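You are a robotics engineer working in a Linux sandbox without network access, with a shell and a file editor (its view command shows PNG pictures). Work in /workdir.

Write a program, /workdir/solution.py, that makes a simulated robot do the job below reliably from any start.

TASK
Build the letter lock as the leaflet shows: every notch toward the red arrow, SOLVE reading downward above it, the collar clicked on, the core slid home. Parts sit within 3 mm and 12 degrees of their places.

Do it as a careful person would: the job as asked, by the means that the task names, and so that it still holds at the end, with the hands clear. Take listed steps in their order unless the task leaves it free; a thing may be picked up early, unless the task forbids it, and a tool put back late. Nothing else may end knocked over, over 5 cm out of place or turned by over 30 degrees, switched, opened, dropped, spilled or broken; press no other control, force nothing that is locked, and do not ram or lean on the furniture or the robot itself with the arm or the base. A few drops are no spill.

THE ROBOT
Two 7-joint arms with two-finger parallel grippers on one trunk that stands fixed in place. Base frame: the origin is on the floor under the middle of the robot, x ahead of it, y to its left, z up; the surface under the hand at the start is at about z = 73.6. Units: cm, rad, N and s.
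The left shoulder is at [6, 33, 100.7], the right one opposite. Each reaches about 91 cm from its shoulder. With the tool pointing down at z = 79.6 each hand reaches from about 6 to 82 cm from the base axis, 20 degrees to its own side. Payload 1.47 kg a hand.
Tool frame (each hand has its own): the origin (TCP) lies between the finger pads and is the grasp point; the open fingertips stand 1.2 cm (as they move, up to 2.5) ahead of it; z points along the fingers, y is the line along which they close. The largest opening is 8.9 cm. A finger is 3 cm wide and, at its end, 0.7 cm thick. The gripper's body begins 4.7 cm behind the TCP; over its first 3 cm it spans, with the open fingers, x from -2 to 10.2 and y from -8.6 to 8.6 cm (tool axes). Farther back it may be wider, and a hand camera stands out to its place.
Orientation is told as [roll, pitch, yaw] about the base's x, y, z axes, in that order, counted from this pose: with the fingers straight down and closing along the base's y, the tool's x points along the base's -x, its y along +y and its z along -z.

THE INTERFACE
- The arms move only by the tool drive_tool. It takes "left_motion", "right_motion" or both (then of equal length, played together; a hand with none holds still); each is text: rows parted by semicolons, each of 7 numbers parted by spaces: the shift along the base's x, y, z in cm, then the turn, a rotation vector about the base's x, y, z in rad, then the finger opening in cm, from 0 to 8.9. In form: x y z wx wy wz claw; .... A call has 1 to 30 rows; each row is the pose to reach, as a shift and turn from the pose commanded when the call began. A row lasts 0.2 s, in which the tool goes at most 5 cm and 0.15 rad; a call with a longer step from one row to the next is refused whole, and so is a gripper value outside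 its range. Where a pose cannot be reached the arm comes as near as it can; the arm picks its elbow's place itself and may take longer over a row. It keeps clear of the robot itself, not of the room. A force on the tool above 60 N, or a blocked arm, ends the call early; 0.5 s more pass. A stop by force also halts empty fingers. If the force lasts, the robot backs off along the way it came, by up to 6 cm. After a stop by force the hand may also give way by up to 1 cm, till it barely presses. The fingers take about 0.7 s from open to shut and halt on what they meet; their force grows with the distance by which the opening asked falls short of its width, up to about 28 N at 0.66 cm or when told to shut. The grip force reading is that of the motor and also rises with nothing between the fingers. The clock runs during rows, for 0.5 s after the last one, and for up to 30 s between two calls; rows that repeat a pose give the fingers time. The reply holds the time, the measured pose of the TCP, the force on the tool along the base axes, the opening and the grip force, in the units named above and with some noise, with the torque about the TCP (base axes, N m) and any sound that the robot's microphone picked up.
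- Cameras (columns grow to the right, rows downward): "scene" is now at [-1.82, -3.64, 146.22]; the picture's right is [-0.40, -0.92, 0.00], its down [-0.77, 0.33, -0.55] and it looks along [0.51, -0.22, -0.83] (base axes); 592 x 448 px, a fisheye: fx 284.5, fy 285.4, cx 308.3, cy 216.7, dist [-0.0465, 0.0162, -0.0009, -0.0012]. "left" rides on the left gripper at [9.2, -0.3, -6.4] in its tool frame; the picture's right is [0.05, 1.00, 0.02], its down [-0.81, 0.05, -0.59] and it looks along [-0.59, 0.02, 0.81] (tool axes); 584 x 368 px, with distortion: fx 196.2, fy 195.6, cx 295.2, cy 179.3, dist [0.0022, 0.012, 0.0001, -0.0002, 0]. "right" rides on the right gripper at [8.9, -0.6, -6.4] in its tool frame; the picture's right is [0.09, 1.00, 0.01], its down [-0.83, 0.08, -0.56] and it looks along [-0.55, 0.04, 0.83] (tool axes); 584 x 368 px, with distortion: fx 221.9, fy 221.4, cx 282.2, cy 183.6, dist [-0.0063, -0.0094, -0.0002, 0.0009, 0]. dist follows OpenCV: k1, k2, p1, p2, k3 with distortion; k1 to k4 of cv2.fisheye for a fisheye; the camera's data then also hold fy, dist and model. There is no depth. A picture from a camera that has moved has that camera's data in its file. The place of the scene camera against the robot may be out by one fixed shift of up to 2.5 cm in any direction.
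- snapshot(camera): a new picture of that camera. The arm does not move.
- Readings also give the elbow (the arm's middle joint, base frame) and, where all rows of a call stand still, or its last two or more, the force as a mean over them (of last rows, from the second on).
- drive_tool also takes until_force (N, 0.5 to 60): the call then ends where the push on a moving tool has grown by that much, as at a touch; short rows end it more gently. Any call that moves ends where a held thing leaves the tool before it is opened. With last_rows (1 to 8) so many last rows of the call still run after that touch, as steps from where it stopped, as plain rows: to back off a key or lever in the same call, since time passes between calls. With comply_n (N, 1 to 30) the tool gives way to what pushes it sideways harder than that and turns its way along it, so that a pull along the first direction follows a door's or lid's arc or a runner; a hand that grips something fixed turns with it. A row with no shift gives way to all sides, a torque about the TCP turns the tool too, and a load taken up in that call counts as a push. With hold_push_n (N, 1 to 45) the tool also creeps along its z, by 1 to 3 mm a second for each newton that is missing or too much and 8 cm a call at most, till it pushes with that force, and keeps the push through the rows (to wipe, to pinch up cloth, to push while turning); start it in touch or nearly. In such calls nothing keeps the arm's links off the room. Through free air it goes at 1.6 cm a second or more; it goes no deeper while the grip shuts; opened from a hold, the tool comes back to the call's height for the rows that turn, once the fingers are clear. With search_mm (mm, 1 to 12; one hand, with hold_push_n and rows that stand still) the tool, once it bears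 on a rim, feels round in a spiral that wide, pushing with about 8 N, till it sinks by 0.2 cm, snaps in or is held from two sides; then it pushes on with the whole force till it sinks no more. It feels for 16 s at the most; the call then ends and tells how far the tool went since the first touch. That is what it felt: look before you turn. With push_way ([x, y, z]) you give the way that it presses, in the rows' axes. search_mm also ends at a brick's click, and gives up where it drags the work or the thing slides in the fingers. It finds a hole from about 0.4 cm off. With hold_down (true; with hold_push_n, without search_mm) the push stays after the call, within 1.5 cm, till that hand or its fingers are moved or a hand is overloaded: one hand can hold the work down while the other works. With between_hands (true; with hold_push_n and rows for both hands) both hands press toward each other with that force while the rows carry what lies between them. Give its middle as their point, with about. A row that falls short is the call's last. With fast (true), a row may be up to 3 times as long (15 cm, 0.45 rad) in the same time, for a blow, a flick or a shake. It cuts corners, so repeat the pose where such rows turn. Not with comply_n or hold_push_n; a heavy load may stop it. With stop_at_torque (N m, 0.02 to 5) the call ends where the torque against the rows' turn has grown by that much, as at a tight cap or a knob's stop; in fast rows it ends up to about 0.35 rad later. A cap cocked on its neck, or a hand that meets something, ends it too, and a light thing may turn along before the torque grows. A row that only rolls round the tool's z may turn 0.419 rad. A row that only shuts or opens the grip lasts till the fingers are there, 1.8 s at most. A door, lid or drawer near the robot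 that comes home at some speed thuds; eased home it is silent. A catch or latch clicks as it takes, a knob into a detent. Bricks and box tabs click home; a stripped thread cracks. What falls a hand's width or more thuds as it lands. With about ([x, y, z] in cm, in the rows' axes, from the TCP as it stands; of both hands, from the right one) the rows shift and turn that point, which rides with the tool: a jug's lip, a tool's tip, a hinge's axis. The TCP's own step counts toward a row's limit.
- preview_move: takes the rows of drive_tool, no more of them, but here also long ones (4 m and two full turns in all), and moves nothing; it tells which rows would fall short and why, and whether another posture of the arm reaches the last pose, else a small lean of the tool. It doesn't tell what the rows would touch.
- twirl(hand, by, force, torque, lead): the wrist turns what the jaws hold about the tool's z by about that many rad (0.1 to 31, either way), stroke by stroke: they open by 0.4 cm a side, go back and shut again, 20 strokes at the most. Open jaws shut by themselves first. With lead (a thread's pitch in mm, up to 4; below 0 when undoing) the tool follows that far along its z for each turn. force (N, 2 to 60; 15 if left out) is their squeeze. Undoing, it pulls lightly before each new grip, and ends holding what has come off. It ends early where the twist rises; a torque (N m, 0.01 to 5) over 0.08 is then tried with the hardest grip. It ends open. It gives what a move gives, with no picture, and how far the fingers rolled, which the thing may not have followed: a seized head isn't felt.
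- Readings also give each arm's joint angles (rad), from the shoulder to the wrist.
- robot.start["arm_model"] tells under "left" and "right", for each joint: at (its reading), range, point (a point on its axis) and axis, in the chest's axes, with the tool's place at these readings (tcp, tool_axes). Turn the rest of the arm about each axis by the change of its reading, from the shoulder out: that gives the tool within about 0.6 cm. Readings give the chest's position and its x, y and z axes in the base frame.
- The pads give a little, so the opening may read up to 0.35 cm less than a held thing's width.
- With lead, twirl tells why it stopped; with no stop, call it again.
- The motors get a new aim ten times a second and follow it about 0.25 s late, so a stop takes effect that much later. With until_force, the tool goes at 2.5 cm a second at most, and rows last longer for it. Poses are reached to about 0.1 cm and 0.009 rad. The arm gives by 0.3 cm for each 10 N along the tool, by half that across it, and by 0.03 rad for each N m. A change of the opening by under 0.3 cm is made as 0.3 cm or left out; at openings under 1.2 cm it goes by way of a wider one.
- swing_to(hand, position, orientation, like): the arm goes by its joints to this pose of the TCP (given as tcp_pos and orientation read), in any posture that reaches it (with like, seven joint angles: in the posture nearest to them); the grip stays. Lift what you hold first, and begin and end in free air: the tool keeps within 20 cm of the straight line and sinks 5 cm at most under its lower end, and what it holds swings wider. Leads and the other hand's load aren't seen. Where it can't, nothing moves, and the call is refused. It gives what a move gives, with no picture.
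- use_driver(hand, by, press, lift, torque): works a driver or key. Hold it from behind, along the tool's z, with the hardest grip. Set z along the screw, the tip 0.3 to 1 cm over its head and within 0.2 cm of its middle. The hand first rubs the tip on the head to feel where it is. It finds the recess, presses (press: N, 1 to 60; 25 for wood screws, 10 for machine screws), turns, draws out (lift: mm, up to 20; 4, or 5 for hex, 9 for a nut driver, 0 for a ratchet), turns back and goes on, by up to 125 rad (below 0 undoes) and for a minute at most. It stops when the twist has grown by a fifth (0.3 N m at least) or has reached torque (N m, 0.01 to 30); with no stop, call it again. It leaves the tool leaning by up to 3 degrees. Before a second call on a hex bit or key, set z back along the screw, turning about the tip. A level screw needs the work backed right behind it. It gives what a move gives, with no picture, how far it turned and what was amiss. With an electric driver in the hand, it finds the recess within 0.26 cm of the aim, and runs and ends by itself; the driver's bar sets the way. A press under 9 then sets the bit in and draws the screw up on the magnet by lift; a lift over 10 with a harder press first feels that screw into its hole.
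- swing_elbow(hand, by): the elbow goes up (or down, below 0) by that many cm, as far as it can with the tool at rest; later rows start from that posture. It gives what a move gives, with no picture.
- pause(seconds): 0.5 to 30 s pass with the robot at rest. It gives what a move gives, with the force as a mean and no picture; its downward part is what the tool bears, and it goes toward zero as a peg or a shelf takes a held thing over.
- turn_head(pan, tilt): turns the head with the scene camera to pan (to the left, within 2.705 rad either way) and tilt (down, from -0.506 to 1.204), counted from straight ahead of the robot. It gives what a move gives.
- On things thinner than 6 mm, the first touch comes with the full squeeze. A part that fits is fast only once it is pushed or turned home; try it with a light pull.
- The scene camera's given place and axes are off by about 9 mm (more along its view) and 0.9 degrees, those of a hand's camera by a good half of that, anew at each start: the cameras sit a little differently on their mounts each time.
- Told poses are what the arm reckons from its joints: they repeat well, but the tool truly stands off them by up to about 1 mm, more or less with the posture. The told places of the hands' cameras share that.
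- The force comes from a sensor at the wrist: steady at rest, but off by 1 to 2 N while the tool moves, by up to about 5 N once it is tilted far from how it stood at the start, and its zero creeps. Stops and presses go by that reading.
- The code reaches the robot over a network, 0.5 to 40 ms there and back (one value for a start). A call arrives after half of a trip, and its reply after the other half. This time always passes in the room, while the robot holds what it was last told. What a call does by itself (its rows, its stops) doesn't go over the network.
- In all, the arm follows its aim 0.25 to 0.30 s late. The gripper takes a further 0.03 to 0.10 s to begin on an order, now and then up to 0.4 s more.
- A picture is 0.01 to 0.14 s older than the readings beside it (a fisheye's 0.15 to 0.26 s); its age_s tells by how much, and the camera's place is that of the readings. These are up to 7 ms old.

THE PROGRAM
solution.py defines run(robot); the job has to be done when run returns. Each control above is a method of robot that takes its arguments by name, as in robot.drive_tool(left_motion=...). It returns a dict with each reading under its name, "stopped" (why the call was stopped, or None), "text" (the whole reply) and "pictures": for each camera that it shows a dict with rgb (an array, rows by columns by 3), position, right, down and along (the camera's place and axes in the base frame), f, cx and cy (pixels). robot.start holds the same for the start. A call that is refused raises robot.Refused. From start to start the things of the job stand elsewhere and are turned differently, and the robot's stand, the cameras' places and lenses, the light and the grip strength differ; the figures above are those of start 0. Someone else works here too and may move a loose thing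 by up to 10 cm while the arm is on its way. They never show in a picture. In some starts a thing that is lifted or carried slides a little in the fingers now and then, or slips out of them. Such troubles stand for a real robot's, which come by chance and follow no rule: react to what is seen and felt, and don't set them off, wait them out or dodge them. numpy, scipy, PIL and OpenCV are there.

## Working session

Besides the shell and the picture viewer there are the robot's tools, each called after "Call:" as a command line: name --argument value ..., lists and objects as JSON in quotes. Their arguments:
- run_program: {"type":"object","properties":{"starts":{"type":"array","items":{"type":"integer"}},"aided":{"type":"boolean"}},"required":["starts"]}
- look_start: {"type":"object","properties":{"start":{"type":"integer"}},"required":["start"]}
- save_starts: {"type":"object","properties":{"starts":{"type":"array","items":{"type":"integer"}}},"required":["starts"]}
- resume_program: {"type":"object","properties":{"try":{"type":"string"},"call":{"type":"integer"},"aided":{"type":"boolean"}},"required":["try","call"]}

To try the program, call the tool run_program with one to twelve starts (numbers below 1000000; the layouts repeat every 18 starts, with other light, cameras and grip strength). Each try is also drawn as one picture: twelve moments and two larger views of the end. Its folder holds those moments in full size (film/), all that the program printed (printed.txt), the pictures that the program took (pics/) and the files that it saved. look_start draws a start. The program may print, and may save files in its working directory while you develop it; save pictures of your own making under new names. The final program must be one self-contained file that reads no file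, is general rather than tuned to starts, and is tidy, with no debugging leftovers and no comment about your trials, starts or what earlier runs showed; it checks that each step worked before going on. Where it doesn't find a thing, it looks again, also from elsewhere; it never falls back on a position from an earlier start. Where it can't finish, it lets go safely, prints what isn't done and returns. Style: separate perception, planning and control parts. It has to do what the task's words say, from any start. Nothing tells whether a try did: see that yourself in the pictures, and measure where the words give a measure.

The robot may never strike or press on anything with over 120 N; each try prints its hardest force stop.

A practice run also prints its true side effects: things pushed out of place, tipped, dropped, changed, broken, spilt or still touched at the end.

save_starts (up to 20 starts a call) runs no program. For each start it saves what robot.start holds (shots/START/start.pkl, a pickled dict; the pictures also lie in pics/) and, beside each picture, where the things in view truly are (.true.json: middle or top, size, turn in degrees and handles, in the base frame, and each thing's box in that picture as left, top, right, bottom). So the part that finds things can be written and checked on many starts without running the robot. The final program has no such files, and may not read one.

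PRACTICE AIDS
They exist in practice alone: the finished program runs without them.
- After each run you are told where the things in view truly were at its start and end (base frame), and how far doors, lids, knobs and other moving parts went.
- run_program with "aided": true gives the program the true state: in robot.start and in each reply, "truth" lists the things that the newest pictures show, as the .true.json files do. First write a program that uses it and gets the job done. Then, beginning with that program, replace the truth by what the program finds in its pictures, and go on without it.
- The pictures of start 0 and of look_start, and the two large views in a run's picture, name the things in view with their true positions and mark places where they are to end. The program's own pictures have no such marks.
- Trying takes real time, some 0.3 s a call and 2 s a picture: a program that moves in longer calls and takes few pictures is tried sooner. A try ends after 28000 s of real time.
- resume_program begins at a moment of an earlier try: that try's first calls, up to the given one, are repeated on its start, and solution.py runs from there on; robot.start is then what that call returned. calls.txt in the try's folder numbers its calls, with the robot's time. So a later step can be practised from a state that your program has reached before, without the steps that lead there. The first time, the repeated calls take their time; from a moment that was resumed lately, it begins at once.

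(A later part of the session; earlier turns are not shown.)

```bash
cd /workdir && cat src/27_find.py src/28_letters.py
```

```text
def edginess(image):
    return edge_maps(image, 1.0)[1]


def rim_stencil(shape):
    """Weighs the edges of the shape's top face."""
    top = shape.points[:, 2] > shape.height - 0.01
    shares = np.linalg.norm(shape.tangents[top], axis=1, keepdims=True)
    normals = shape.faces[top, 0]
    return lambda spin: (shape.points[top], doubled((normals @ about_z(spin).T)[:, 1::-1]) * shares / shares.sum())


def resting_planes(board):
    """Where a part can lie: on the board, on the table, or aslant on the board's edge."""
    half, drop = BOARD_HALF * board.scale, BOARD_HEIGHT * board.scale
    planes = [(board.pose, half + 3.5), (board.pose.raised(-drop), half + 16)]
    for quarter, slope in product(range(4), (0.3, 0.39, 0.48, 0.57)):
        out, along = np.roll(half, quarter)
        edge = board.pose.spun(quarter * np.pi / 2) @ Pose([out, 0, 0], turn([0, slope, 0]))
        planes.append((edge @ Pose([drop / np.sin(slope) - 2.6, 0, 0]), np.array([4.0, along + 4])))
    return planes


def loose_play(body):
    """A part that lies level can only be off within its plane."""
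    return play(0.25, 0.3, 0.15, 0.12) if body.pose.tilt > 0.1 else play(0.25, 0.03, 0.003, 0.12)


def orient(body, pictures, around=()):
    """Turns the body to where its notch, or its row of pegs, shows."""
    if body.shape is RING:
        return body
    spins = np.linspace(0, 2 * np.pi, body.shape.sides or 48, endpoint=False)
    return max((body.at(body.pose.spun(spin)) for spin in spins), key=lambda turned: merit(turned, pictures, around))


def greyness(body, pictures, board):
    """How blue against red the part's top is, with the felt beside it to cancel the colour cast."""
    top = body.outward(np.insert(circle(2.3), 2, body.shape.height, axis=1))
    felt = board.outward([(x, y, 0) for x in range(-15, 16, 2) for y in range(-39, 40, 2)])

    def tint(picture, points):
        colours = picture.colours(points[picture.shows(points)]) + 5
        return np.median(np.log(colours[:, 2] / colours[:, 0]))

    return np.mean([tint(picture, top) - tint(picture, felt) for picture in nearest(pictures, body, 3)
                    if picture.shows(top).any() and picture.shows(felt).any()] or [-np.inf])


def rim_hints(shapes, pictures, scale, planes, centre, radius):
    """Bodies on these planes whose rims seem to show; near the centre, if a radius is given."""
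    hints = []
    for (plane, half), height in product(planes, {round(2.6 * shape.height) / 2.6 for shape in shapes}):
        low, high = -half, half
        if radius:
            middle = plane.inward(centre)[:2]
            low, high = np.maximum(low, middle - radius - 3.5), np.minimum(high, middle + radius + 3.5)
        if np.any(high - low < 7):
            continue
        view = PlanView(pictures, plane @ Pose([*(low + high) / 2, height * scale]), (high - low) / 2, 7)
        edges = view.blend(edginess)
        for shape in (shape for shape in shapes if abs(shape.height - height) < 0.2):
            spins = np.arange(0, SIXTH, 0.105) if shape.sides else [0.0]
            hints += [(score, Body(shape, pose @ Pose(-height * scale * UP), scale))
                      for score, pose in view.scan(edges, rim_stencil(shape), spins, 16, scale) if score > 0.17]
    return [body for score, body in hints
            if not any(score < 0.7 * rival and other.pose.distance_to(body.pose) < 2 for rival, other in hints)]


def lies_flat(body, board):
    return body.pose.tilt < 0.1 and board.inward(body.pose.p)[2] < 0.6


def fit_propped(body, pictures, around):
    """Fits a part that may lie on or lean against something, at any slope."""
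    starts = [Pose(body.top, turn(0.35 * heading(i * SIXTH)) @ body.pose.R) @ Pose(-body.height * UP) for i in range(6)]
    best = best_of([fit(body.at(pose), pictures, play(0.4, 0.4, 0.2, 0.15), around) for pose in starts], pictures, around)
    return fit(best, pictures, play(0.25, 0.3, 0.15, 0.12), around)


def find_parts(shapes, pictures, board, around, centre=None, radius=None):
    """The flat parts of these shapes that the pictures show, within the radius if one is given.

    A part counts as propped up only if that fits much better than lying on a resting plane,
    and a ring goes before the tumbler whose outline it shows on its inside.
    """
    found = []
    aslant = [(board.pose.raised(1.2), BOARD_HALF + 5), (board.pose.raised(-0.8), BOARD_HALF + 12)]
    for planes, propped in ((resting_planes(board), False), (aslant, True)):
        for hint in rim_hints(shapes, pictures, board.scale, planes, centre, radius):
            if propped and any(share > 0.55 and body.pose.distance_to(hint.pose) < 2 for _, share, body, _ in found):
                continue
            views = nearest(pictures, hint, 5)
            body = fit_propped(hint, views, around) if propped else fit(hint, views, loose_play(hint), around)
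            if lies_flat(body, board) == (lies_flat(hint, board) and not propped):
                share = support(body, views, around) * (0.8 if propped else 1)
                odds = (1.3 if body.shape is RING else 1) * (0.8 if propped and body.pose.tilt < 0.12 else 1)
                found.append((odds * share, share, body, views))
    parts = []
    for _, share, body, views in sorted(found, key=lambda entry: -entry[0]):
        DBG.append((share, min((np.linalg.norm((body.top - other.top)[:2]) for other in parts), default=99), body))  # dev
        if share > SEEN and all(np.linalg.norm((body.top - other.top)[:2]) > 1.8 for other in parts):
            parts.append(refine(orient(body, views, around), views, loose_play(body), around))
    return parts


def find_again(part, pictures, board, around):
    """Whatever fits best of the part as it is and the like parts found close to it."""
    others = find_parts([part.shape], pictures, board, around, part.pose.p, 2.0)
    return best_of([part, *(other for other in others if other.pose.distance_to(part.pose) < 3)], pictures, around)


def column_votes(picture, feet, radius, height):
    """How well both sides of an upright column show, for each of these places of its foot."""
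    bearing, dip = np.meshgrid(np.arange(-3.4, 3.4, 0.0025), np.arange(0, 1.5, 0.015))
    rays = np.dstack([np.cos(bearing), np.sin(bearing), -np.tan(dip)])
    pixels = picture.project(picture.pose.p + rays)
    normals = unit(np.gradient(pixels, axis=0)[..., ::-1] * [1, -1])
    summed = np.cumsum(picture.edges_across(pixels, normals), axis=0, dtype=np.float32)[..., None]
    x, y, z = np.moveaxis(feet - picture.pose.p, -1, 0)
    distance = np.hypot(x, y) + 1e-3
    top, foot = (np.clip(np.arctan2(-z - level, distance), 0, 1.45) / 0.015 for level in (height, 0))
    sides = [(np.arctan2(y, x) + side * radius / distance + 3.4) / 0.0025 for side in (1, -1)]
    votes = [sample(summed, np.dstack([side, foot])) - sample(summed, np.dstack([side, top])) for side in sides]
    return np.clip(np.array(votes)[..., 0] / (foot - top + 5), 0, None).prod(0) ** 0.5


def standing_hints(pictures, board):
    """Poses in which the core might stand upright, on the board or beside it."""
    half = BOARD_HALF * board.scale
    x, y = np.meshgrid(*(np.arange(-h - 14, h + 14, 0.125) for h in half))
    beside = (np.abs(x) > half[0]) | (np.abs(y) > half[1])
    feet = board.pose.outward(np.dstack([x, y, -BOARD_HEIGHT * board.scale * beside]))
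    votes = sum(column_votes(picture, feet, SHAFT_RADIUS * board.scale, SHAFT * board.scale) for picture in pictures)
    return [Pose(feet[cell]) for cell in peaks(votes, 16, 6)]


def ruddiness(image):
    """How much redder narrow things are than what lies round them."""
    red = cv2.blur(np.maximum(np.log((image[..., 0] + 5) / (image[..., 1] + 5)), 0.2), (3, 3))
    narrow = cv2.morphologyEx(red, cv2.MORPH_TOPHAT, cv2.getStructuringElement(cv2.MORPH_ELLIPSE, (15, 15)))
    return np.minimum(narrow, 0.25)[..., None]


def toppled_hints(pictures, board, leaflet):
    """Poses in which the core might lie, or lean from the board's edge against the leaflet."""
    planes = [(board.pose.raised(height), BOARD_HALF + 14) for height in (0.0, 1.3, 2.6)]
    edge = Pose(board.outward([BOARD_HALF[0] + 0.6, 0, -0.6]), board.pose.R)
    planes += [(edge @ Pose(R=turn([0, -slope, 0])) @ Pose([6, board.pose.inward(leaflet.p)[1], 0]), (14, 26))
               for slope in (0.4, 0.6, 0.8, 1.0)]
    stencil, found = patch_stencil((-6.3, 6.3, -1, 1), (-9, 9, -3, 3)), []
    for plane, half in planes:
        view = PlanView(pictures, plane, half, 3)
        found += view.scan(view.blend(ruddiness), stencil, np.radians(np.arange(0, 180, 5)), 3)
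    lying = Pose([-CORE.height / 2 * board.scale, 0, 0], turn([0, np.pi / 2, 0]))
    return [pose.spun(spin) @ lying for score, pose in sorted(found, key=lambda entry: -entry[0])[:4] for spin in (0, np.pi)]


def find_core(hints, freedom, pictures, stand):
    """The core at whichever of these rough poses the pictures bear out."""
    for pose in hints:
        core = Body(CORE, pose, stand.scale)
        views = nearest(pictures, core, 4)
        core = fit(core, views, freedom, [stand])
        if core.pose.distance_to(stand.pose) > 5 and support(core, views, [stand]) > SEEN / 2:
            core = fit(orient(core, views[:3], [stand]), views, loose_play(core), [stand])
            if all(support(body, views, [stand]) > SEEN for body in (core, replace(core, shape=CORE_HEAD))):
                return core
    return None


def find_leaflet(pictures, board):
    """The middle of the leaflet's lower edge, behind the board, with x pointing backward."""
    behind = Pose([BOARD_HALF[0] * board.scale + 14, 0, 0.5 - BOARD_HEIGHT])
    view = PlanView(pictures, board.pose @ behind, (13, 45), 2)
    x, y = np.meshgrid([-1.5, -1, -0.5, 0.5, 1, 1.5], np.arange(-20.5, 20.5, 0.25))
    stencil = np.c_[x.ravel(), y.ravel(), 0 * x.ravel()], np.sign(x).reshape(-1, 1)
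    return view.scan(view.blend(blueness), lambda spin: stencil, np.radians(np.arange(-24, 25, 1)))[0][1].raised(-0.5)


def find_box(pictures, board):
    """The middle of the rim of the cardboard box beside the board."""
    view = PlanView(pictures, board.pose @ Pose([22, BOARD_HALF[1] * board.scale + 16, 5.5]), (28, 20), 3)
    return max((view.scan(view.blend(edginess), rim_stencil(BOX_RIM), [0.0], 1, scale)[0]
                for scale in (0.94, 0.97, 1.0, 1.03, 1.06)), key=lambda entry: entry[0])[1]


# The letters as pen strokes (0.1 mm), in their order round a ring: counterclockwise from its x.
GLYPHS = {"A": [[(-17, -46), (-8, 46), (8, 46), (17, -46)], [(-12, -27), (12, -27)]],
          "E": [[(13, 43), (-12, 43), (-12, -43), (14, -43)], [(-12, 1), (11, 1)]],
          "L": [[(-7, 49), (-7, -47)], [(-7, -44), (17, -44)]],
          "O": [[(-8, 43), (-15, 33), (-15, -33), (-8, -43), (8, -43), (15, -33), (15, 33), (8, 43), (-8, 43)]],
          "S": [[(16, 28), (11, 42), (-11, 42), (-16, 20), (16, -14), (14, -42), (-12, -42), (-15, -21)]],
          "V": [[(-17, 46), (-5, -45), (5, -45), (17, 46)]]}


def glyph(letter):
    """The letter's ink on the middle of a ring's face, in cells of 0.2 mm."""
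    strokes = [np.int32(line) * np.int32([1, -1]) + np.int32([66, 51]) for line in GLYPHS[letter]]
    ink = cv2.polylines(np.zeros((103, 133), np.float32), strokes, False, 1, 16)
    return cv2.resize(np.pad(ink, ((9, 9), (0, 0))), (66, 60), interpolation=cv2.INTER_AREA)


def letter_scores(ring, picture, around=()):
    """For each face of the ring, how likely each letter is; larger and closer matches count more."""
    across, up = np.meshgrid(np.linspace(-0.55, 0.55, 56), np.linspace(0.47, -0.47, 48))
    patch = np.dstack([np.full_like(up, RING.width / 2), across, up + RING.height / 2])
    scores = np.zeros((6, 6))
    for face in range(6):
        points = ring.outward(patch @ about_z(face * SIXTH).T)
        corners = points[::47, ::55].reshape(-1, 3)
        sides = picture.project(corners[1:3]) - picture.project(corners[0])
        area = np.linalg.det(sides)
        if area < 15 or not picture.shows(corners).all() or any(b.hides(corners, picture.pose.p).any() for b in around):
            continue
        grey = picture.colours(points).mean(-1)
        ink = 1 - grey / (grey[:, np.r_[:7, -7:0]].mean(1, keepdims=True) + 1)
        pixels_away = np.dstack(np.meshgrid(np.arange(-15, 16) / 55, np.arange(-15, 16) / 47)) @ sides
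        blur = np.exp(-(pixels_away ** 2).sum(-1))
        for i, letter in enumerate(GLYPHS):
            model = cv2.filter2D(glyph(letter), -1, blur, borderType=cv2.BORDER_CONSTANT)
            likeness = np.clip(cv2.matchTemplate(model, ink, cv2.TM_CCOEFF_NORMED).max(), 0, 0.999)
            scores[face, i] = -area / 50 * np.log(1 - likeness ** 2)
    return scores


def read_ring(ring, pictures, around=(), margin=0.0):
    """The ring with its x turned to the first letter, and which way up it is, where the letters are clear."""
    totals = []
    for pose in (ring.pose, ring.pose @ Pose(ring.height * UP, turn([np.pi, 0, 0]))):
        scores = sum(letter_scores(ring.at(pose), picture, around) for picture in pictures)
        totals.append([np.trace(np.roll(scores, -face, axis=0)) for face in range(6)])
    margin and note("  letters", np.round(np.array(totals).ravel(), 1))  # dev
    totals = np.array(totals) + margin * (np.arange(6) == 0)
    totals[int(ring.upside_down)] += 0.3
    flipped, face = np.unravel_index(totals.argmax(), totals.shape)
    return replace(ring, pose=ring.pose.spun((-face if flipped else face) * SIXTH), upside_down=bool(flipped))


def read_collar(collar, pictures):
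    """The collar, which is upside down if its red arrow does not show, unless glare may hide that."""
    top, marks, glare = collar.outward(np.insert(circle(2.3), 2, COLLAR.height, axis=1)), [0.0], True
    for picture in (picture for picture in pictures if picture.shows(top)[0]):
        colours = picture.colours(top)
        redness = np.log((colours[:, 0] + 5) / (colours[:, 1] + 5))
        marks.append(redness[[-2, -1, 0, 1, 2]].max() - np.median(redness))
        glare &= np.median(colours.min(1)) > 240
    note("  red", np.array(marks[1:]), glare)  # dev
    return replace(collar, upside_down=bool(max(marks) < 0.12 and (collar.upside_down or not glare)))
```

```bash
cd /workdir && cat src/30_bench.py src/40_kin.py src/45_room.py
```

```text
@dataclass
class Bench:
    """What is known about the things on the table."""

    board: Body
    stand: Body
    leaflet: Pose
    box: Pose
    loose: list = field(default_factory=list)
    mounted: list = field(default_factory=list)  # placed in the stand's frame

    @property
    def scale(self):
        return self.board.scale

    @property
    def lock(self):
        """The stand and everything on it."""
        return [self.stand, *(part.at(self.stand.pose @ part.pose) for part in self.mounted)]

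    @property
    def lock_top(self):
        """As much of the lock as can hide the next part."""
        return [self.stand, *self.lock[1:][-2:]]

    def lying(self, *shapes):
        return [part for part in self.loose if part.shape in shapes]

    def hiding(self, shape):
        """The things that are tall enough to hide a part of this shape."""
        return [self.stand, *(self.lying(CORE) if shape is not CORE else [])]

    def covered(self, part):
        """Whether another part lies on this one."""
        return any(other.pose.distance_to(part.pose) < (other.width + part.width) / 2
                   and other.pose.p[2] > part.pose.p[2] + 0.3 for other in self.lying(SPACER, TUMBLER, RING, COLLAR))

    def level_of(self, part):
        return self.stand.inward(part.pose.p)[2]

    def threaded(self, part):
        x, y, z = self.stand.inward(part.pose.p)
        return np.hypot(x, y) < POST_RADIUS and z < POST_TOP - 0.4


def find_bench(pictures):
    """Finds the fixed things, the stand and the parts, and calibrates the hand cameras on them."""
    board = find_board(pictures, ROUGH_LEVEL)
    if not board:
        raise Trouble("the board is not to be seen")
    board, stand = calibrate([board, find_stand(pictures, board)], pictures, (8, 4, 2, 1))
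    if min(support(body, pictures) for body in (board, stand)) < SEEN:
        raise Trouble("the stand is not to be seen")
    bench = Bench(board, stand, find_leaflet(pictures, board), find_box(pictures, board))
    loose = find_loose(pictures, bench)
    on_board = [part for part in loose if part.pose.tilt < 0.05 and abs(board.inward(part.pose.p)[2]) < 0.3]
    levelled = [part.at(Pose([*part.pose.p[:2], board.pose.p[2]], about_z(part.pose.yaw))) for part in on_board]
    bench.board, bench.stand, *levelled = calibrate([board, stand, *levelled], pictures, (1.5, 0.8))
    bench.loose = levelled + [replace(part, scale=bench.scale) for part in loose if part not in on_board]
    return bench


def find_any_core(pictures, bench):
    return (find_core(standing_hints(pictures, bench.board), play(0.15), pictures, bench.stand)
            or find_core(toppled_hints(pictures, bench.board, bench.leaflet), play(0.8, 0.5, 0.1), pictures, bench.stand))


def find_loose(pictures, bench):
    """All the parts that lie about.  Of the round ones, the greyest is the collar, unless that is missing."""
    cores = [core for core in [find_any_core(pictures, bench)] if core]
    around = [bench.stand, *cores]
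    parts = [part for part in find_parts([SPACER, TUMBLER, RING, COLLAR], pictures, bench.board, around)
             if not bench.threaded(part)]
    discs = {part: greyness(part, pictures, bench.board) for part in parts if not part.shape.sides}
    complete = len(discs) + sum(not part.shape.sides for part in bench.mounted) > len(WORD)
    collar = max((part for part in discs if complete or discs[part] > -0.28), key=discs.get, default=None)
    loose = [*cores, *(part for part in parts if part.shape is TUMBLER),
             *(read_ring(part, pictures, around) for part in parts if part.shape is RING)]
    for disc in discs:
        part, views = replace(disc, shape=COLLAR if disc is collar else SPACER), nearest(pictures, disc, 5)
        if part.shape is not disc.shape:
            part = find_again(part, views, bench.board, around)
        loose.append(read_collar(part, views) if disc is collar else part)
    return loose


def measure_stand(pictures, bench, guess, around=()):
    """The stand near the guessed pose, or None.  The base tells its turn best, the post its place."""
    around = [*around, *replace(bench, stand=guess).lock[1:]]
    stand = fit(guess, pictures, play(0.3, spin=0.01), around)
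    stand = stand.at(refine(replace(stand, shape=POST), pictures, play(0.15), around).pose)
    note("  stand", stand.pose.p[:2], stand.pose.p[:2] - bench.stand.pose.p[:2], wrap(stand.pose.yaw - bench.stand.pose.yaw), support(stand, pictures, around))  # dev
    return stand if support(stand, pictures, around) > SEEN else None


def review_bench(pictures, bench):
    """Finds the stand and the loose parts anew."""
    moved = find_stand(pictures, bench.board)
    moved = fit(moved, nearest(pictures, moved, 4), play(0.6, spin=0.1), replace(bench, stand=moved).lock[1:])
    guess = best_of([bench.stand, moved], pictures)
    stand = measure_stand(nearest(pictures, guess, 4), bench, guess)
    if not stand:
        raise Trouble("the stand is not to be seen")
    bench.stand = stand
    bench.loose = find_loose(pictures, bench)


def check_turn(part, pictures, freedom, around=()):
    """The part turned anew if its notch, pegs or letters clearly say so, and which way up it is."""
    if part.shape is RING:
        return read_ring(part, pictures, around, margin=0.3)
    turned = fit(orient(part, pictures, around), pictures, freedom, around)
    part = turned if merit(turned, pictures, around) > 1.03 * merit(part, pictures, around) else part
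    return read_collar(part, pictures) if part.shape is COLLAR else part


def measure_loose(part, views, bench):
    """A loose part in the newest view, with a ring's letters read from all; None if it is gone."""
    pictures, around = views[-1:], bench.hiding(part.shape)
    seen = fit(part, pictures, loose_play(part), around)
    if part.shape is not CORE and support(seen, pictures, around) < SURE:
        seen = find_again(seen, pictures, bench.board, around)
    seen = check_turn(seen, views if part.shape is RING else pictures, loose_play(seen), around)
    note("  seen", (part.pose.inverse() @ seen.pose).twist, support(seen, pictures, around))  # dev
    show(views[-1], [seen], around)  # dev
    return seen if support(seen, pictures, around) > SEEN else None


def measure_held(part, tool, picture, bench):
    """The part between the fingers, where it may have slid, tipped or turned; None if it is gone."""
    pictures, around, freedom = [picture], bench.lock_top, play(0.25, 0.2, 0.04, 0.06)
    seen = fit(part, pictures, freedom, around)
    if support(seen, pictures, around) < (SEEN if part.shape is CORE else SURE):
        pads = tool @ Pose([0, 0, 1.7])
        slips = [pads @ Pose([x, 0, z], turn([0, tip, 0])) @ pads.inverse()
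                 for x, z in ((0, 0), (0.6, 0), (-0.6, 0), (0, 0.6)) for tip in np.linspace(-0.42, 0.42, 13)]
        seen = best_of([fit(part.at(slip @ part.pose), pictures, freedom, around) for slip in slips], pictures, around)
        seen = fit(seen, pictures, freedom, around)
    seen = check_turn(seen, pictures, freedom, around)
    note("  held", (part.pose.inverse() @ seen.pose).twist, support(seen, pictures, around))  # dev
    show(picture, [seen])  # dev
    return seen if support(seen, pictures, around) > 0.7 * SEEN else None


def measure_threaded(part, slide, pictures, bench):
    """A part on the post: at the seat where it should be, caught up to slide above it, or askew."""
    around, freedom = bench.lock_top, play(0.1, 0.15, 0.02, 0.12)
    guesses = [part.pose.raised(height) for height in np.arange(0.4, slide + 0.3, 0.4)]
    guesses += [part.pose.spun(spin) for spin in (-0.4, -0.2, 0.2, 0.4) if part.shape.sides]
    seen = fit(part, pictures, freedom, around)
    rivals = [seen, *(fit(part.at(pose), pictures, freedom, around) for pose in guesses)]
    if len(pictures) > 1 and support(seen, pictures, around) < SURE:
        rivals.append(fit_askew(part, pictures, bench))
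    rival = best_of(rivals, pictures, around)
    note("  placed", (part.pose.inverse() @ seen.pose).twist, support(seen, pictures, around), support(rival, pictures, around), (part.pose.inverse() @ rival.pose).twist)  # dev
    if support(rival, pictures, around) > support(seen, pictures, around) + 0.08:
        seen = check_turn(rival, pictures, freedom, around)
    show(pictures[0], [seen, *around])  # dev
    return seen if support(seen, pictures, around) > 0.9 * SURE else None


def fit_askew(part, pictures, bench):
    """Fits a part that has been dropped onto the post: it lies aslant on its seat or the top, or hangs there."""
    around, freedom, top = bench.lock_top, play(0.4, 0.4, 0.15, 0.15), bench.stand.top
    rests = [(part.top, 0.0, 0.3, 0.0), (top + 0.4 * UP, 0.0, 0.15, 0.8),
             (top, 0.0, 0.55, 1.2), (top, 0.0, 1.05, 1.8), (top, 1.2, 1.35, 2.0)]
    guesses = [(Pose(pivot + out * heading(way), about_z(way) @ turn([0, tilt, 0])) @ Pose([slid, 0, -part.height / 2])).spun(spin)
               for (pivot, out, tilt, slid), way in product(rests, bench.stand.pose.yaw + np.arange(12) * SIXTH / 2)
               for spin in (np.arange(3) * SIXTH / 3 if part.shape.sides else [0])]
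    best = best_of([search(part.at(pose), pictures, freedom, around) for pose in guesses], pictures, around)
    return fit(best, pictures, freedom, around)


# ======================================================================================
# Planning
# ======================================================================================

@dataclass
class Step:
    """One part's place: the height of its underside on the stand, and its turn against the arrow."""

    name: str
    shape: Shape
    level: float
    spin: float = 0.0

    def pose(self, stand, level):
        return stand.pose @ Pose(level * stand.scale * UP, about_z(self.spin))

    def part(self, stand):
        return Body(self.shape, self.pose(stand, self.level), stand.scale)

    def is_met_by(self, part, stand):
        """A ring has to face the arrow closely, since it holds its tumbler's notch in line."""
        off = self.pose(stand, self.level).inverse() @ part.pose
        return off.p[2] < 0.4 and off.tilt < 0.08 and abs(off.yaw) < (0.07 if self.shape is RING else 0.2)


def leaflet_steps():
    steps = []
    for layer, letter in enumerate(reversed(WORD)):
        level = FLANGE_TOP + layer * LAYER
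        steps += [Step(f"spacer {layer + 1}", SPACER, level),
                  Step(f"tumbler {layer + 1}", TUMBLER, level + SPACER.height),
                  Step(f"ring {letter}", RING, level + SPACER.height, -SIXTH * list(GLYPHS).index(letter))]
    return [*steps, Step("collar", COLLAR, COLLAR_LEVEL), Step("core", CORE, FLANGE_TOP)]


class Kinematics:
    """One arm's chain of joints."""

    def __init__(self, start, hand):
        model = start["arm_model"][hand]
        chest = Pose(start["chest position"], np.array(start["chest axes"], float).T)
        self.zero = np.array(model["at"])
        self.low, self.high = np.array(model["range"]).T
        self.points = chest.outward(model["point"])
        self.axes = unit(np.array(model["axis"]) @ chest.R.T)
        self.tool = chest @ Pose(model["tcp"], np.array(model["tool_axes"]).T)

    def forward(self, joints):
        """The tool's pose, and a point on each joint's axis with that axis."""
        turns = turn(self.axes * (joints - self.zero)[:, None])
        R, p = np.eye(3), np.zeros(3)
        points, axes = np.empty((7, 3)), np.empty((7, 3))
        for i, point in enumerate(self.points):
            points[i], axes[i] = R @ point + p, R @ self.axes[i]
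            R = R @ turns[i]
            p = points[i] - R @ point
        return Pose(p, R) @ self.tool, points, axes

    def solve(self, goal, joints, free=(1, 1, 1, 1, 1, 1, 1)):
        """The joint angles near the given ones that bring the tool to the goal, or None."""
        joints = np.array(joints, float)
        for _ in range(25):
            tool, points, axes = self.forward(joints)
            miss = np.r_[(goal.p - tool.p) / 30, cv2.Rodrigues(goal.R @ tool.R.T)[0].ravel()]
            if np.abs(miss).max() < 2e-3:
                return joints
            rates = np.vstack([np.cross(axes, tool.p - points).T / 30, axes.T]) * free
            step = rates.T @ np.linalg.solve(rates @ rates.T + 1e-3 * np.eye(6), miss)
            joints += step * min(1.0, 0.5 / np.abs(step).max())
        return None

    def within_limits(self, joints, spare):
        return joints is not None and np.all((joints > self.low + spare) & (joints < self.high - spare))

    def wrist_turn(self, tool):
        """How far the tool is turned from the middle of its range (camera facing the shoulder)."""
        x, y, _ = self.points[0] - tool.outward([0, 0, -24.7])
        return wrap(tool_angles(tool.R)[0] - np.arctan2(y, x))

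    def posture(self, tool, spare=0.15):
        """The joint angles for this tool pose with the elbow straight up, or None."""
        x, y, _ = tool.outward([0, 0, -24.7]) - self.points[0]
        sense = np.sign(self.axes[0, 2])
        guess = [sense * np.arctan2(y, x), 0, 0, 1.9, 0, 1.1, -sense * self.wrist_turn(tool)]
        joints = self.solve(tool, guess, free=(1, 1, 0.3, 1, 1, 1, 1))
        return joints if self.within_limits(joints, spare) else None

    def track(self, path, joints, spare=0.03):
        """The joint angles along the path, or None if the arm cannot follow it."""
        postures = []
        for tool in path:
            joints = self.solve(tool, joints)
            if not self.within_limits(joints, spare):
                return None
            postures.append(joints)
        return postures

    def forearm_balls(self, joints):
        points = self.forward(joints)[1]
        return np.c_[np.linspace(points[3], points[5], 8), np.full(8, 6.0)]


@dataclass
class Block:
    """An obstacle: a box whose upright edges may be rounded off."""

    pose: Pose
    half: tuple
    rounding: float = 0.0

    def distance(self, points):
        beyond = np.abs(self.pose.inward(points)) - self.half
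        aside = (np.linalg.norm(np.maximum(beyond[:, :2], 0), axis=1)
                 + np.minimum(beyond[:, :2].max(1), 0) - self.rounding)
        above = beyond[:, 2]
        return np.hypot(np.maximum(aside, 0), np.maximum(above, 0)) + np.minimum(np.maximum(aside, above), 0)


def column(pose, radius, height):
    return Block(pose @ Pose(height / 2 * UP), (0, 0, height / 2), radius)


def clearance(balls, blocks):
    return min(((block.distance(balls[:, :3]) - balls[:, 3]).min() for block in blocks), default=np.inf)


def lowest(balls):
    return (balls[:, 2] - balls[:, 3]).min()


def hand_balls(tool, gap, load=None):
    """The hand with its camera, wrist and load (placed in the tool's frame), as x, y, z, radius."""
    tip, half = finger_reach(gap), gap / 2
    balls = [(9.7, 0, -7.6, 2.2), (6, 0, -10.6, 1.3), (0, 0, -6.9, 2.2), (-4.3, 0, -11, 1.8),
             (0, 0, -13.5, 4.2), (0, 0, -19, 4.8), (0, 0, -24.7, 5.0)]
    for side in (1, -1):
        balls += [(x, side * (half + 0.35), tip - back, 0.36)
                  for x in (-1.25, -0.6, 0, 0.6, 1.25) for back in (0.3, 1.2, 2.4)]
        balls += [(0, side * (half + 1.0), tip - 4.8, 1.5), (0, side * (half + 2.3), -5.0, 1.6),
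                  (0, side * (half + 2.7), -7.5, 1.6), (0, side * 3, -6.9, 2.2), (0, side * 2, -10, 3.2),
                  (side * 1.7, 0, -5.0, 0.35), (-4.7, side * 0.6, -9.1, 1.3)]
    if load:
        radius = load.shape.radius
        balls += [(*load.outward((radius - 0.5) * heading(i * SIXTH) + z * UP), 0.5)
                  for i in range(6) for z in np.arange(0.5, load.shape.height, 2.0)]
    balls = np.array(balls)
    return np.c_[tool.outward(balls[:, :3]), balls[:, 3]]


def stroke(start, goal, step=3.0):
    """Tool poses along the straight way to the goal, close enough together for one row each."""
    first = tool_angles(start.R)
    change = wrap(tool_angles(goal.R) - first)
    count = int(max(start.distance_to(goal) / step, np.abs(change).sum() / 0.14)) + 1
    return [Pose(start.p + share * (goal.p - start.p), tool_axes(*(first + share * change)))
            for share in np.arange(1, count + 1) / count]
```

```bash
cd /workdir && cat src/50_planner.py src/60_control.py
```

```text
ABOVE_POST = POST_TOP + 3.5
HOVER, TIP_GAP = 4.5, 0.1
TOPPLING_LEAN = -1.38


def ground_blocks(bench):
    board, scale = bench.board, bench.scale
    return [Block(board.pose.raised(-BOARD_HEIGHT * scale - 10.15), (200, 200, 10)),
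            Block(board.pose.raised(-5.15), (*BOARD_HALF * scale, 5))]


def thing_blocks(bench, without=None):
    """The wall and everything on the table but the post, each with some room to spare."""
    board, scale = bench.board, bench.scale
    blocks = [Block(board.pose @ Pose([0, -BOARD_HALF[1] * scale - 39, 0]), (200, 20, 200)),
              Block(bench.leaflet @ Pose(R=turn([0, 0.49, 0])) @ Pose([6, 0, 15]), (6.2, 21.7, 16)),
              Block(bench.box, (15.5, 10, 2)), Block(bench.box, (11, 8, 6)),
              Block(bench.stand.pose, scale * np.array([6.15, 6.65, BASE_TOP])),
              column(board.pose @ Pose(CUP_PLACE * scale), 2.0, 3.2)]
    for part in bench.loose:
        if part is not without:
            spare = 0.8 if part.shape is CORE else 0.1
            blocks.append(column(part.pose, part.shape.radius * scale + spare, part.height + spare))
    return blocks


def post_blocks(bench):
    top = max([FLANGE_TOP, *(part.top[2] for part in bench.mounted)]) - 0.3
    return [column(bench.stand.pose, POST_RADIUS * bench.scale, POST_TOP * bench.scale),
            column(bench.stand.pose, RING.width / 2 * bench.scale, top)]


def resting_blocks(arm, board):
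    """An arm that waits while the other one works, with the berth that the robot gives it."""
    tool, joints = rest_leg(arm, board)
    shoulder, elbow, wrist = arm.chain.forward(joints)[1][1::2]
    balls = [*((point, 14) for point in np.linspace(shoulder - 20 * UP, elbow, 4)),
             *((point, 8) for point in np.linspace(elbow, wrist, 4)), *((tool.outward(-z * UP), 10) for z in (6, 20))]
    return [Block(Pose(point), (0, 0, radius), radius) for point, radius in [*balls, (shoulder, 14)]]


def grip_styles(shape):
    """Leans of the tool against the part, each with how far the lowest fingertip corner is off its middle."""
    if shape.sides:
        return [(0.0, 1.5), (0.25, 1.3), (-0.25, 1.3), (-0.45, 0.9), (0.54, 1.3), (-0.75, 0.2)]
    leans, rim = ((0.25, 0.5, 0.8, 1.1, 1.3), 1.0) if shape is CORE else ((0.2, 0.54, 0.75), 0.7)
    return [(0.0, 1.5), *((side * lean, rim * np.tan(np.pi / 4 - lean)) for lean in leans for side in (1, -1))]


def grip(part, yaw, lean, offset):
    """The tool's pose in the part's frame."""
    axes, side = tool_axes(yaw, lean), 1 if lean >= 0 else -1
    tip_level = SHAFT * part.scale + 0.2 if part.shape is CORE else TIP_GAP
    return Pose(tip_level * UP - side * offset * heading(yaw) - axes @ [side * 1.5, 0, finger_reach(part.width)], axes)


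def release_level(part, held_by, level):
    """How far down the post, toward this level, the hand can take the part without meeting the post."""
    balls = hand_balls(held_by, WIDE_OPEN)
    level += max(-lowest(hand_balls(held_by, part.width)), 0)
    while part.shape is not CORE and level < POST_TOP and clearance(
            balls, [column(Pose(), POST_RADIUS * part.scale, (POST_TOP - level) * part.scale)]) < 0.25:
        level += 0.1
    return level


@dataclass
class Pick:
    """Which hand takes which part how, and how much wider than the part its fingers open."""

    part: Body
    hand: str
    held_by: Pose
    spread: float = 1.3

    @property
    def tool(self):
        return self.part.pose @ self.held_by

    @property
    def hover(self):
        if self.part.shape is CORE:
            return self.tool @ Pose(-HOVER * UP)
        closing = self.tool.R[:, 1]
        way = self.part.pose.R[:, 2] if self.part.pose.tilt < 0.7 else unit(UP - closing[2] * closing)
        return self.tool.shifted(HOVER * way)

    @property
    def turns_over(self):
        """Whether the part needs turning over, and this grip can tip it past its edge."""
        return self.part.upside_down and tool_angles(self.held_by.R)[1] > 0.45

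    @property
    def opening(self):
        return self.part.width + self.spread

    def set_down(self, place):
        """The same grip with the part at this place, or on its edge and about to topple onto it."""
        pose = place
        if self.turns_over:
            axes = tool_axes(0.0, TOPPLING_LEAN) @ self.held_by.R.T
            rim = self.part.at(Pose(R=axes)).outward(self.part.shape.points)
            pose = place @ Pose([-0.55 * self.part.width, 0, -rim[:, 2].min()], axes)
        overhang = place.p[2] - lowest(hand_balls(pose @ self.held_by, self.part.width))
        return replace(self, part=self.part.at(pose.raised(max(overhang, 0))))


class Planner:
    """Finds grips and routes that are in reach and clear of everything."""

    def __init__(self, arms, bench):
        self.arms, self.bench = arms, bench
        self.resting = {hand: resting_blocks(arm, bench.board) for hand, arm in arms.items()}
        self.tried = []  # picks that have not got the present step done

    def blocks(self, hand, without=None):
        return [*ground_blocks(self.bench), *thing_blocks(self.bench, without), *self.resting[OTHER[hand]]]

    def trunk(self):
        return [Block(Pose(arm.chain.points[1]).raised(-12), (0, 0, 19), 8) for arm in self.arms.values()]

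    def room(self, hand, postures, gap, blocks, load=None):
        """The least clearance of hand and forearm in each of these postures."""
        chain = self.arms[hand].chain
        return np.array([min(clearance(hand_balls(tool, gap, load), blocks + self.trunk()),
                             clearance(chain.forearm_balls(joints), blocks)) for tool, joints in postures])

    def can_work(self, hand, first, last, gap, blocks):
        """Whether the hand can come to the first pose from above and go straight on to the last."""
        chain, path = self.arms[hand].chain, [first, *stroke(first, last)]
        if any(clearance(hand_balls(tool, gap), blocks) < 0 for tool in path[::-1]) or chain.posture(last) is None:
            return False
        for gate in self.gates(hand, first, gap):
            joints, whole = chain.posture(gate), stroke(gate, first) + path
            postures = joints is not None and chain.track(whole, joints, 0.1)
            if postures and self.room(hand, zip(whole, postures), gap, blocks).min() >= 0:
                return True
        return False

    def strain(self, hand, tool):
        """How awkward a pose is for the arm: stretched, cramped, tilted, or with the wrist wound up."""
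        chain = self.arms[hand].chain
        reach = np.linalg.norm(tool.outward([0, 0, -24.7]) - chain.points[1])
        return (max(reach - 52, 34 - reach, 0) / 12) ** 2 + (chain.wrist_turn(tool) / 2.7) ** 6 + 2 * (1 + tool.R[2, 2])

    def can_pick(self, pick, spare):
        """spare is the room that the gripper's body should have; the fingers need a quarter of it beside them."""
        blocks = self.blocks(pick.hand, pick.part) + post_blocks(self.bench)
        balls = hand_balls(pick.tool, pick.opening)
        swayed = np.vstack([balls + [*(spare / 4 * heading(i * SIXTH)), 0] for i in range(6)])
        return (not self.bench.covered(pick.part)
                and clearance(balls[balls[:, 3] > 1], blocks) >= spare and clearance(swayed, blocks) >= 0
                and self.can_work(pick.hand, pick.hover, pick.tool, pick.opening, blocks))

    def can_mount(self, pick, step):
        """The camera has to see the post, and a ring's letters.  Only rings cannot slide down by themselves."""
        level = release_level(pick.part, pick.held_by, step.level)
        first, last = (step.pose(self.bench.stand, z) @ pick.held_by for z in (ABOVE_POST, level))
        least_lean, most_slide = (-0.35, 0.55) if step.shape is RING else (-0.9, 5.5)
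        return (not pick.part.upside_down and least_lean < tool_angles(first.R)[1] < 0.7 and level - step.level < most_slide
                and self.can_work(pick.hand, first, last, pick.opening, self.blocks(pick.hand, pick.part)))

    def ranked_picks(self, parts, step=None):
        """All ways to take one of the parts (and to mount it, if the step is given), easiest first."""
        options = []
        for part, (lean, offset) in ((part, style) for part in parts for style in grip_styles(part.shape)):
            slide = release_level(part, grip(part, 0, lean, offset), step.level) - step.level if step else 0
            style_cost = (4 if part.shape.sides else 7) * abs(lean) + (4 if part.shape is RING else 0.1) * slide
            style_cost += 8 * part.upside_down - 10 * (self.bench.level_of(part) > 0.35)
            for hand, yaw in product(HANDS, np.linspace(0, 2 * np.pi, part.shape.sides or 24, endpoint=False)):
                pick = Pick(part, hand, grip(part, yaw + np.pi / 2, lean, offset))
                cost = style_cost + self.strain(hand, pick.tool)
                cost += self.strain(hand, step.pose(self.bench.stand, POST_TOP) @ pick.held_by) if step else 0
                cost += 3 * sum(old.hand == hand and old.held_by.angle_to(pick.held_by) < 0.3 for old in self.tried)
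                options.append((cost, pick))
        return [pick for cost, pick in sorted(options, key=lambda option: option[0]) if cost < 25 + 5 * pick.part.upside_down]

    def direct_pick(self, parts, step, spare=1.0, spread=1.3):
        """The easiest way to take one of the parts and mount it, or turn it over, in one go; or None."""
        picks = (replace(pick, spread=spread) for pick in self.ranked_picks(parts, step))
        return next((pick for pick in picks if self.can_pick(pick, spare) and (pick.turns_over or self.can_mount(pick, step))), None)

    def stopover(self, pick, step=None):
        """The same grip with the part on a free spot of the board that is handy for the step, or None."""
        bench = self.bench
        depth, length = (6, 30) if pick.turns_over else (12, 36)
        spots = bench.board.outward([(x, y, 0) for x in range(-depth, min(depth + 1, 10), 3) for y in range(-length, length + 1, 3)])
        room = np.min([block.distance(spots + UP) for block in thing_blocks(bench)], axis=0)
        costs = np.hypot(spots[:, 0] - 44, (spots[:, 1] - 8 * SIDE[pick.hand]) / 2) / 4 - np.minimum(room, 8)
        wanted_next = step and pick.part.shape is step.shape and not pick.turns_over
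        for spot in [spots[i] for i in np.argsort(costs) if room[i] > 4.5][:15 if wanted_next else 60]:
            laid = [pick.set_down(Pose(spot, about_z(yaw))) for yaw in np.arange(12) * SIXTH / 2]
            for option in sorted(laid, key=lambda option: self.strain(pick.hand, option.tool))[:6 if wanted_next else 12]:
                if self.can_pick(option, 0.1 if pick.turns_over else 0.5) and (not wanted_next or self.direct_pick([option.part], step)):
                    return option
        return None

    def next_pick(self, step):
        """A pick that mounts a part, or else one that brings it, or what is in its way, to a better spot."""
        parts = self.bench.lying(step.shape)
        parts = [part for part in parts if self.bench.threaded(part.at(part.pose.raised(-1)))] or parts
        if not parts:
            raise Trouble(f"no {step.shape.name} can be found")
        distances = {other: min(other.pose.distance_to(thing.pose) for thing in (self.bench.stand, *parts))
                     for other in self.bench.loose if other not in parts}
        neighbours = sorted((other for other in distances if distances[other] < 13), key=distances.get)
        for group, (spare, spread) in product([parts, *([other] for other in neighbours)], ((1.0, 1.3), (0.3, 1.0), (0.0, 0.6))):
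            direct = group is parts and self.direct_pick(parts, step, spare, spread)
            if direct:
                return direct
            picks = (replace(pick, spread=spread) for pick in self.ranked_picks(group))
            for pick in islice((pick for pick in picks if self.can_pick(pick, spare)), 3):
                if self.stopover(pick, step):
                    return pick
        raise Trouble(f"no {step.shape.name} can be reached")

    def post_view(self, step):
        """A pick of nothing above the post, from which the hand's camera looks down on it."""
        part = Body(SPACER, step.pose(self.bench.stand, ABOVE_POST + step.shape.height), self.bench.scale)
        return self.ranked_picks([part])[0]

    def gates(self, hand, tool, gap, load=None):
        """Poses above this one that are high enough to swing to and from."""
        rise = max(self.bench.stand.top[2] + 3.2 - lowest(hand_balls(tool, gap, load)), 0)
        inward = unit((self.arms[hand].chain.points[0] - tool.p) * [1, 1, 0])
        return [tool.shifted(pull * inward + (rise + more) * UP)
                for pull, more in ((0, 0), (0, 4), (5, 0), (-5, 2), (6, 5), (11, 2), (14, 8))]

    def route(self, hand, goal):
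        """Legs to the goal, each a pose with the posture to swing to, or with None to go straight."""
        arm, blocks = self.arms[hand], self.blocks(hand) + post_blocks(self.bench)
        chain, load = arm.chain, arm.load

        def roomy(postures, wanted):
            room = self.room(hand, postures, arm.gap, blocks, load)
            return room.min() >= min(wanted, room[0] - 0.1, room[-1] - 0.1)

        def straight(start, joints, end, wanted):
            path = [start, *stroke(start, end, 2.0)]
            postures = joints is not None and chain.track(path, joints)
            return postures[-1] if postures and roomy(zip(path, postures), wanted) else None

        def can_swing(first, last, wanted):
            postures = np.linspace(first, last, int(np.abs(last - first).sum() / 0.08) + 2)
            path = [chain.forward(joints)[0] for joints in postures]
            places = np.array([tool.p for tool in path])
            astray = np.linalg.norm(places[:, None] - np.linspace(places[0], places[-1], 20), axis=-1).min(1).max()
            return astray < 18 and places[:, 2].min() > places[[0, -1], 2].min() - 4 and roomy(zip(path, postures), wanted)

        if (arm.aim.distance_to(goal) < 6 and arm.aim.angle_to(goal) < 0.4
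                and straight(arm.aim, arm.joints, goal, 1.0) is not None):
            return [(goal, None)]
        for spare in (1.0, 0.0):
            exits = [(gate, straight(arm.aim, arm.joints, gate, spare)) for gate in self.gates(hand, arm.aim, arm.gap, load)]
            entries = [(gate, chain.posture(gate)) for gate in self.gates(hand, goal, arm.gap, load)]
            exits = [leg for leg in exits if leg[1] is not None]
            entries = [leg for leg in entries if straight(*leg, goal, spare) is not None]
            for between, (i, j) in product(([], [rest_leg(arm, self.bench.board)]),
                                           sorted(np.ndindex(len(exits), len(entries)), key=sum)):
                legs = [exits[i], *between, entries[j]]
                if all(can_swing(first[1], last[1], spare + 1.5) for first, last in zip(legs, legs[1:])):
                    return [(exits[i][0], None), *legs[1:], (goal, None)]
        raise Trouble(f"there is no free way for the {hand} hand")


def rest_leg(arm, board=None):
    """Where a hand waits, with its posture: high over its own end of the board."""
    side = SIDE[arm.hand]
    tool = Pose([31, side * max(35, 40 + side * board.pose.p[1] if board else 0), 106], tool_axes(-side * 1.2))
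    tool = tool.raised(0.5 * arm.load.height if arm.load else 0)
    return tool, arm.chain.posture(tool)


def survey_legs(arm, board, twist):
    """Poses, with their postures, from which a hand sees its half of the board."""
    legs, side = [], SIDE[arm.hand]
    for along, way, lean in ((42, -1, -0.35), (24, -1, -0.35), (20, -1, 0.35), (8, -1, -0.2), (2, 1, -0.35), (28, 1, -0.3)):
        axes = tool_axes(board.pose.yaw + side * way * (np.pi / 2 + twist), lean)
        for back in range(0, 17, 4):
            x, y, _ = board.pose.outward([-back, side * (along + 15 * twist), 0]) - axes @ CAMERA_PLACE
            tool = Pose([x, y, board.pose.p[2] + 21.6 + (arm.load.height if arm.load else 0)], axes)
            joints = arm.chain.posture(tool)
            if joints is not None and joints[3] > 0.7:
                legs.append((tool, joints))
                break
    return [*legs, rest_leg(arm, board)]


# ======================================================================================
# Control
# ======================================================================================

TOUCH, BUMP = 4.0, 12.0


class Rig:
    """The robot, its latest readings, its cameras and what its microphone has heard."""

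    def __init__(self, robot):
        self.robot, self.reading, self.sounds = robot, dict(robot.start), ""
        self.mounts = {camera: Pose() for camera in (*HANDS, "scene")}
        self.arms = {hand: Arm(self, hand) for hand in HANDS}

    def call(self, control, **arguments):
        try:
            reply = getattr(self.robot, control)(**arguments)
        except self.robot.Refused as refusal:
            raise Trouble(f"{control} was refused: {refusal}") from None
        self.reading.update(reply)
        self.sounds += str(reply.get("heard", ""))
        record(self, control, arguments, reply)  # dev
        return reply

    def look(self, camera):
        self.call("pause", seconds=0.5)
        self.call("snapshot", camera=camera)
        return Picture(self.reading, camera, self.mounts)


class Arm:
    """One arm.  aim is the pose last commanded; load is the part it holds, in the tool's frame."""

    def __init__(self, rig, hand):
        self.rig, self.hand = rig, hand
        self.chain = Kinematics(rig.reading, hand)
        self.aim, self.opening, self.load = self.pose, WIDE_OPEN, None

    @property
    def pose(self):
        return tool_pose(self.rig.reading, self.hand)

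    @property
    def joints(self):
        return np.array(self.rig.reading[f"{self.hand}_joint angles"])

    @property
    def gap(self):
        return self.rig.reading[f"{self.hand}_finger_gap"]

    @property
    def held(self):
        """The load where it now is."""
        return self.load.at(self.pose @ self.load.pose)

    @property
    def grip(self):
        return Pick(self.held, self.hand, self.load.pose.inverse())

    def holding_at(self, pose):
        """The tool's pose that brings the load to this one."""
        return pose @ self.load.pose.inverse()

    def drive(self, path, **options):
        """Plays the poses as rows; tells why they were stopped, if they were."""
        for first in range(0, len(path), 20):
            start, poses = self.aim, path[first:first + 20]
            rows = [[*(pose.p - start.p), *Rotation.from_matrix(pose.R @ start.R.T).as_rotvec(), self.opening]
                    for pose in poses]
            motion = "; ".join(" ".join(f"{value:.4f}" for value in row) for row in rows)
            stopped = self.rig.call("drive_tool", **{f"{self.hand}_motion": motion}, **options)["stopped"]
            self.aim = poses[-1]
            if stopped:
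                way = unit(self.aim.p - start.p)
                self.aim = self.aim.shifted(way * (way @ (self.pose.p - self.aim.p)))
                if "measured" in stopped or not self.near(self.aim, 0.3, 0.02):
                    self.aim = self.pose
                break
        self.check_grip()
        return stopped

    def near(self, goal, distance, angle):
        return self.pose.distance_to(goal) < distance and self.pose.angle_to(goal) < angle

    def check_grip(self):
        if self.load and self.gap < self.opening + 0.2:
            name, self.load = self.load.shape.name, None
            raise Trouble(f"the {name} is not between the fingers")

    def check_arrival(self, goal, stopped):
        arrived = self.near(goal, 0.6, 0.05)
        if not arrived:
            self.aim = self.pose
        self.check_grip()
        if not arrived:
            raise Trouble(f"the {self.hand} hand did not arrive ({stopped or 'out of reach'})")

    def move(self, goal, step=3.0, limit=None):
        """Goes straight to the goal through free air; limit is the force that ends the move."""
        options = {"until_force": limit} if limit else {}
        stopped = self.drive(stroke(self.aim, goal, step), **options)
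        if stopped and "left the tool" in stopped and not self.load:  # it was only being pressed on
            stopped = self.drive(stroke(self.aim, goal, step), **options)
        self.check_arrival(goal, stopped)

    def swing(self, goal, joints):
        """Goes to the goal by the joints; by rows along the same way, if the robot refuses."""
        yaw, lean, roll = tool_angles(goal.R).tolist()
        try:
            stopped = self.rig.call("swing_to", hand=self.hand, position=goal.p.tolist(),
                                    orientation=[roll, -lean, yaw], like=joints.tolist())["stopped"]
            self.aim = goal
        except Trouble:
            note("REFUSED", self.aim.p, tool_angles(self.aim.R), goal.p, tool_angles(goal.R), self.joints, joints)  # dev
            postures = np.linspace(self.joints, joints, int(np.abs(joints - self.joints).sum() / 0.05) + 2)
            stopped = self.drive([*(self.chain.forward(posture)[0] for posture in postures[1:]), goal], until_force=BUMP)
        self.check_arrival(goal, stopped)

    def travel(self, route):
        """Follows a route, and comes down gently in case something has been put in the way."""
        for goal, joints in route:
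            if joints is not None:
                self.swing(goal, joints)
            elif goal.p[2] < self.aim.p[2] - 4:
                self.move(goal, step=1.0, limit=BUMP)
            elif self.aim.distance_to(goal) + self.aim.angle_to(goal) > 0.01:
                self.move(goal)

    def press_down(self, depth, force, step):
        """Goes down until the force is met; tells whether it was."""
        return depth > 0 and bool(self.drive(stroke(self.aim, self.aim.raised(-depth), step), until_force=force))

    def set_opening(self, opening):
        self.opening, self.load = float(np.clip(opening, 0, WIDE_OPEN)), None
        self.drive([self.aim] * 2)

    def grasp(self, part):
        opening = self.opening
        self.set_opening(part.width - 0.7)
        note("  gap", self.gap - part.width, "force", self.force, "grip", self.rig.reading[f"{self.hand}_gripper_force"])  # dev
        self.load = part.at(self.pose.inverse() @ part.pose)
        self.drive([self.aim])
        if abs(self.gap - part.width) > 0.3:
            self.set_opening(opening)
            raise Trouble(f"the {part.shape.name} sits askew between the fingers")
```

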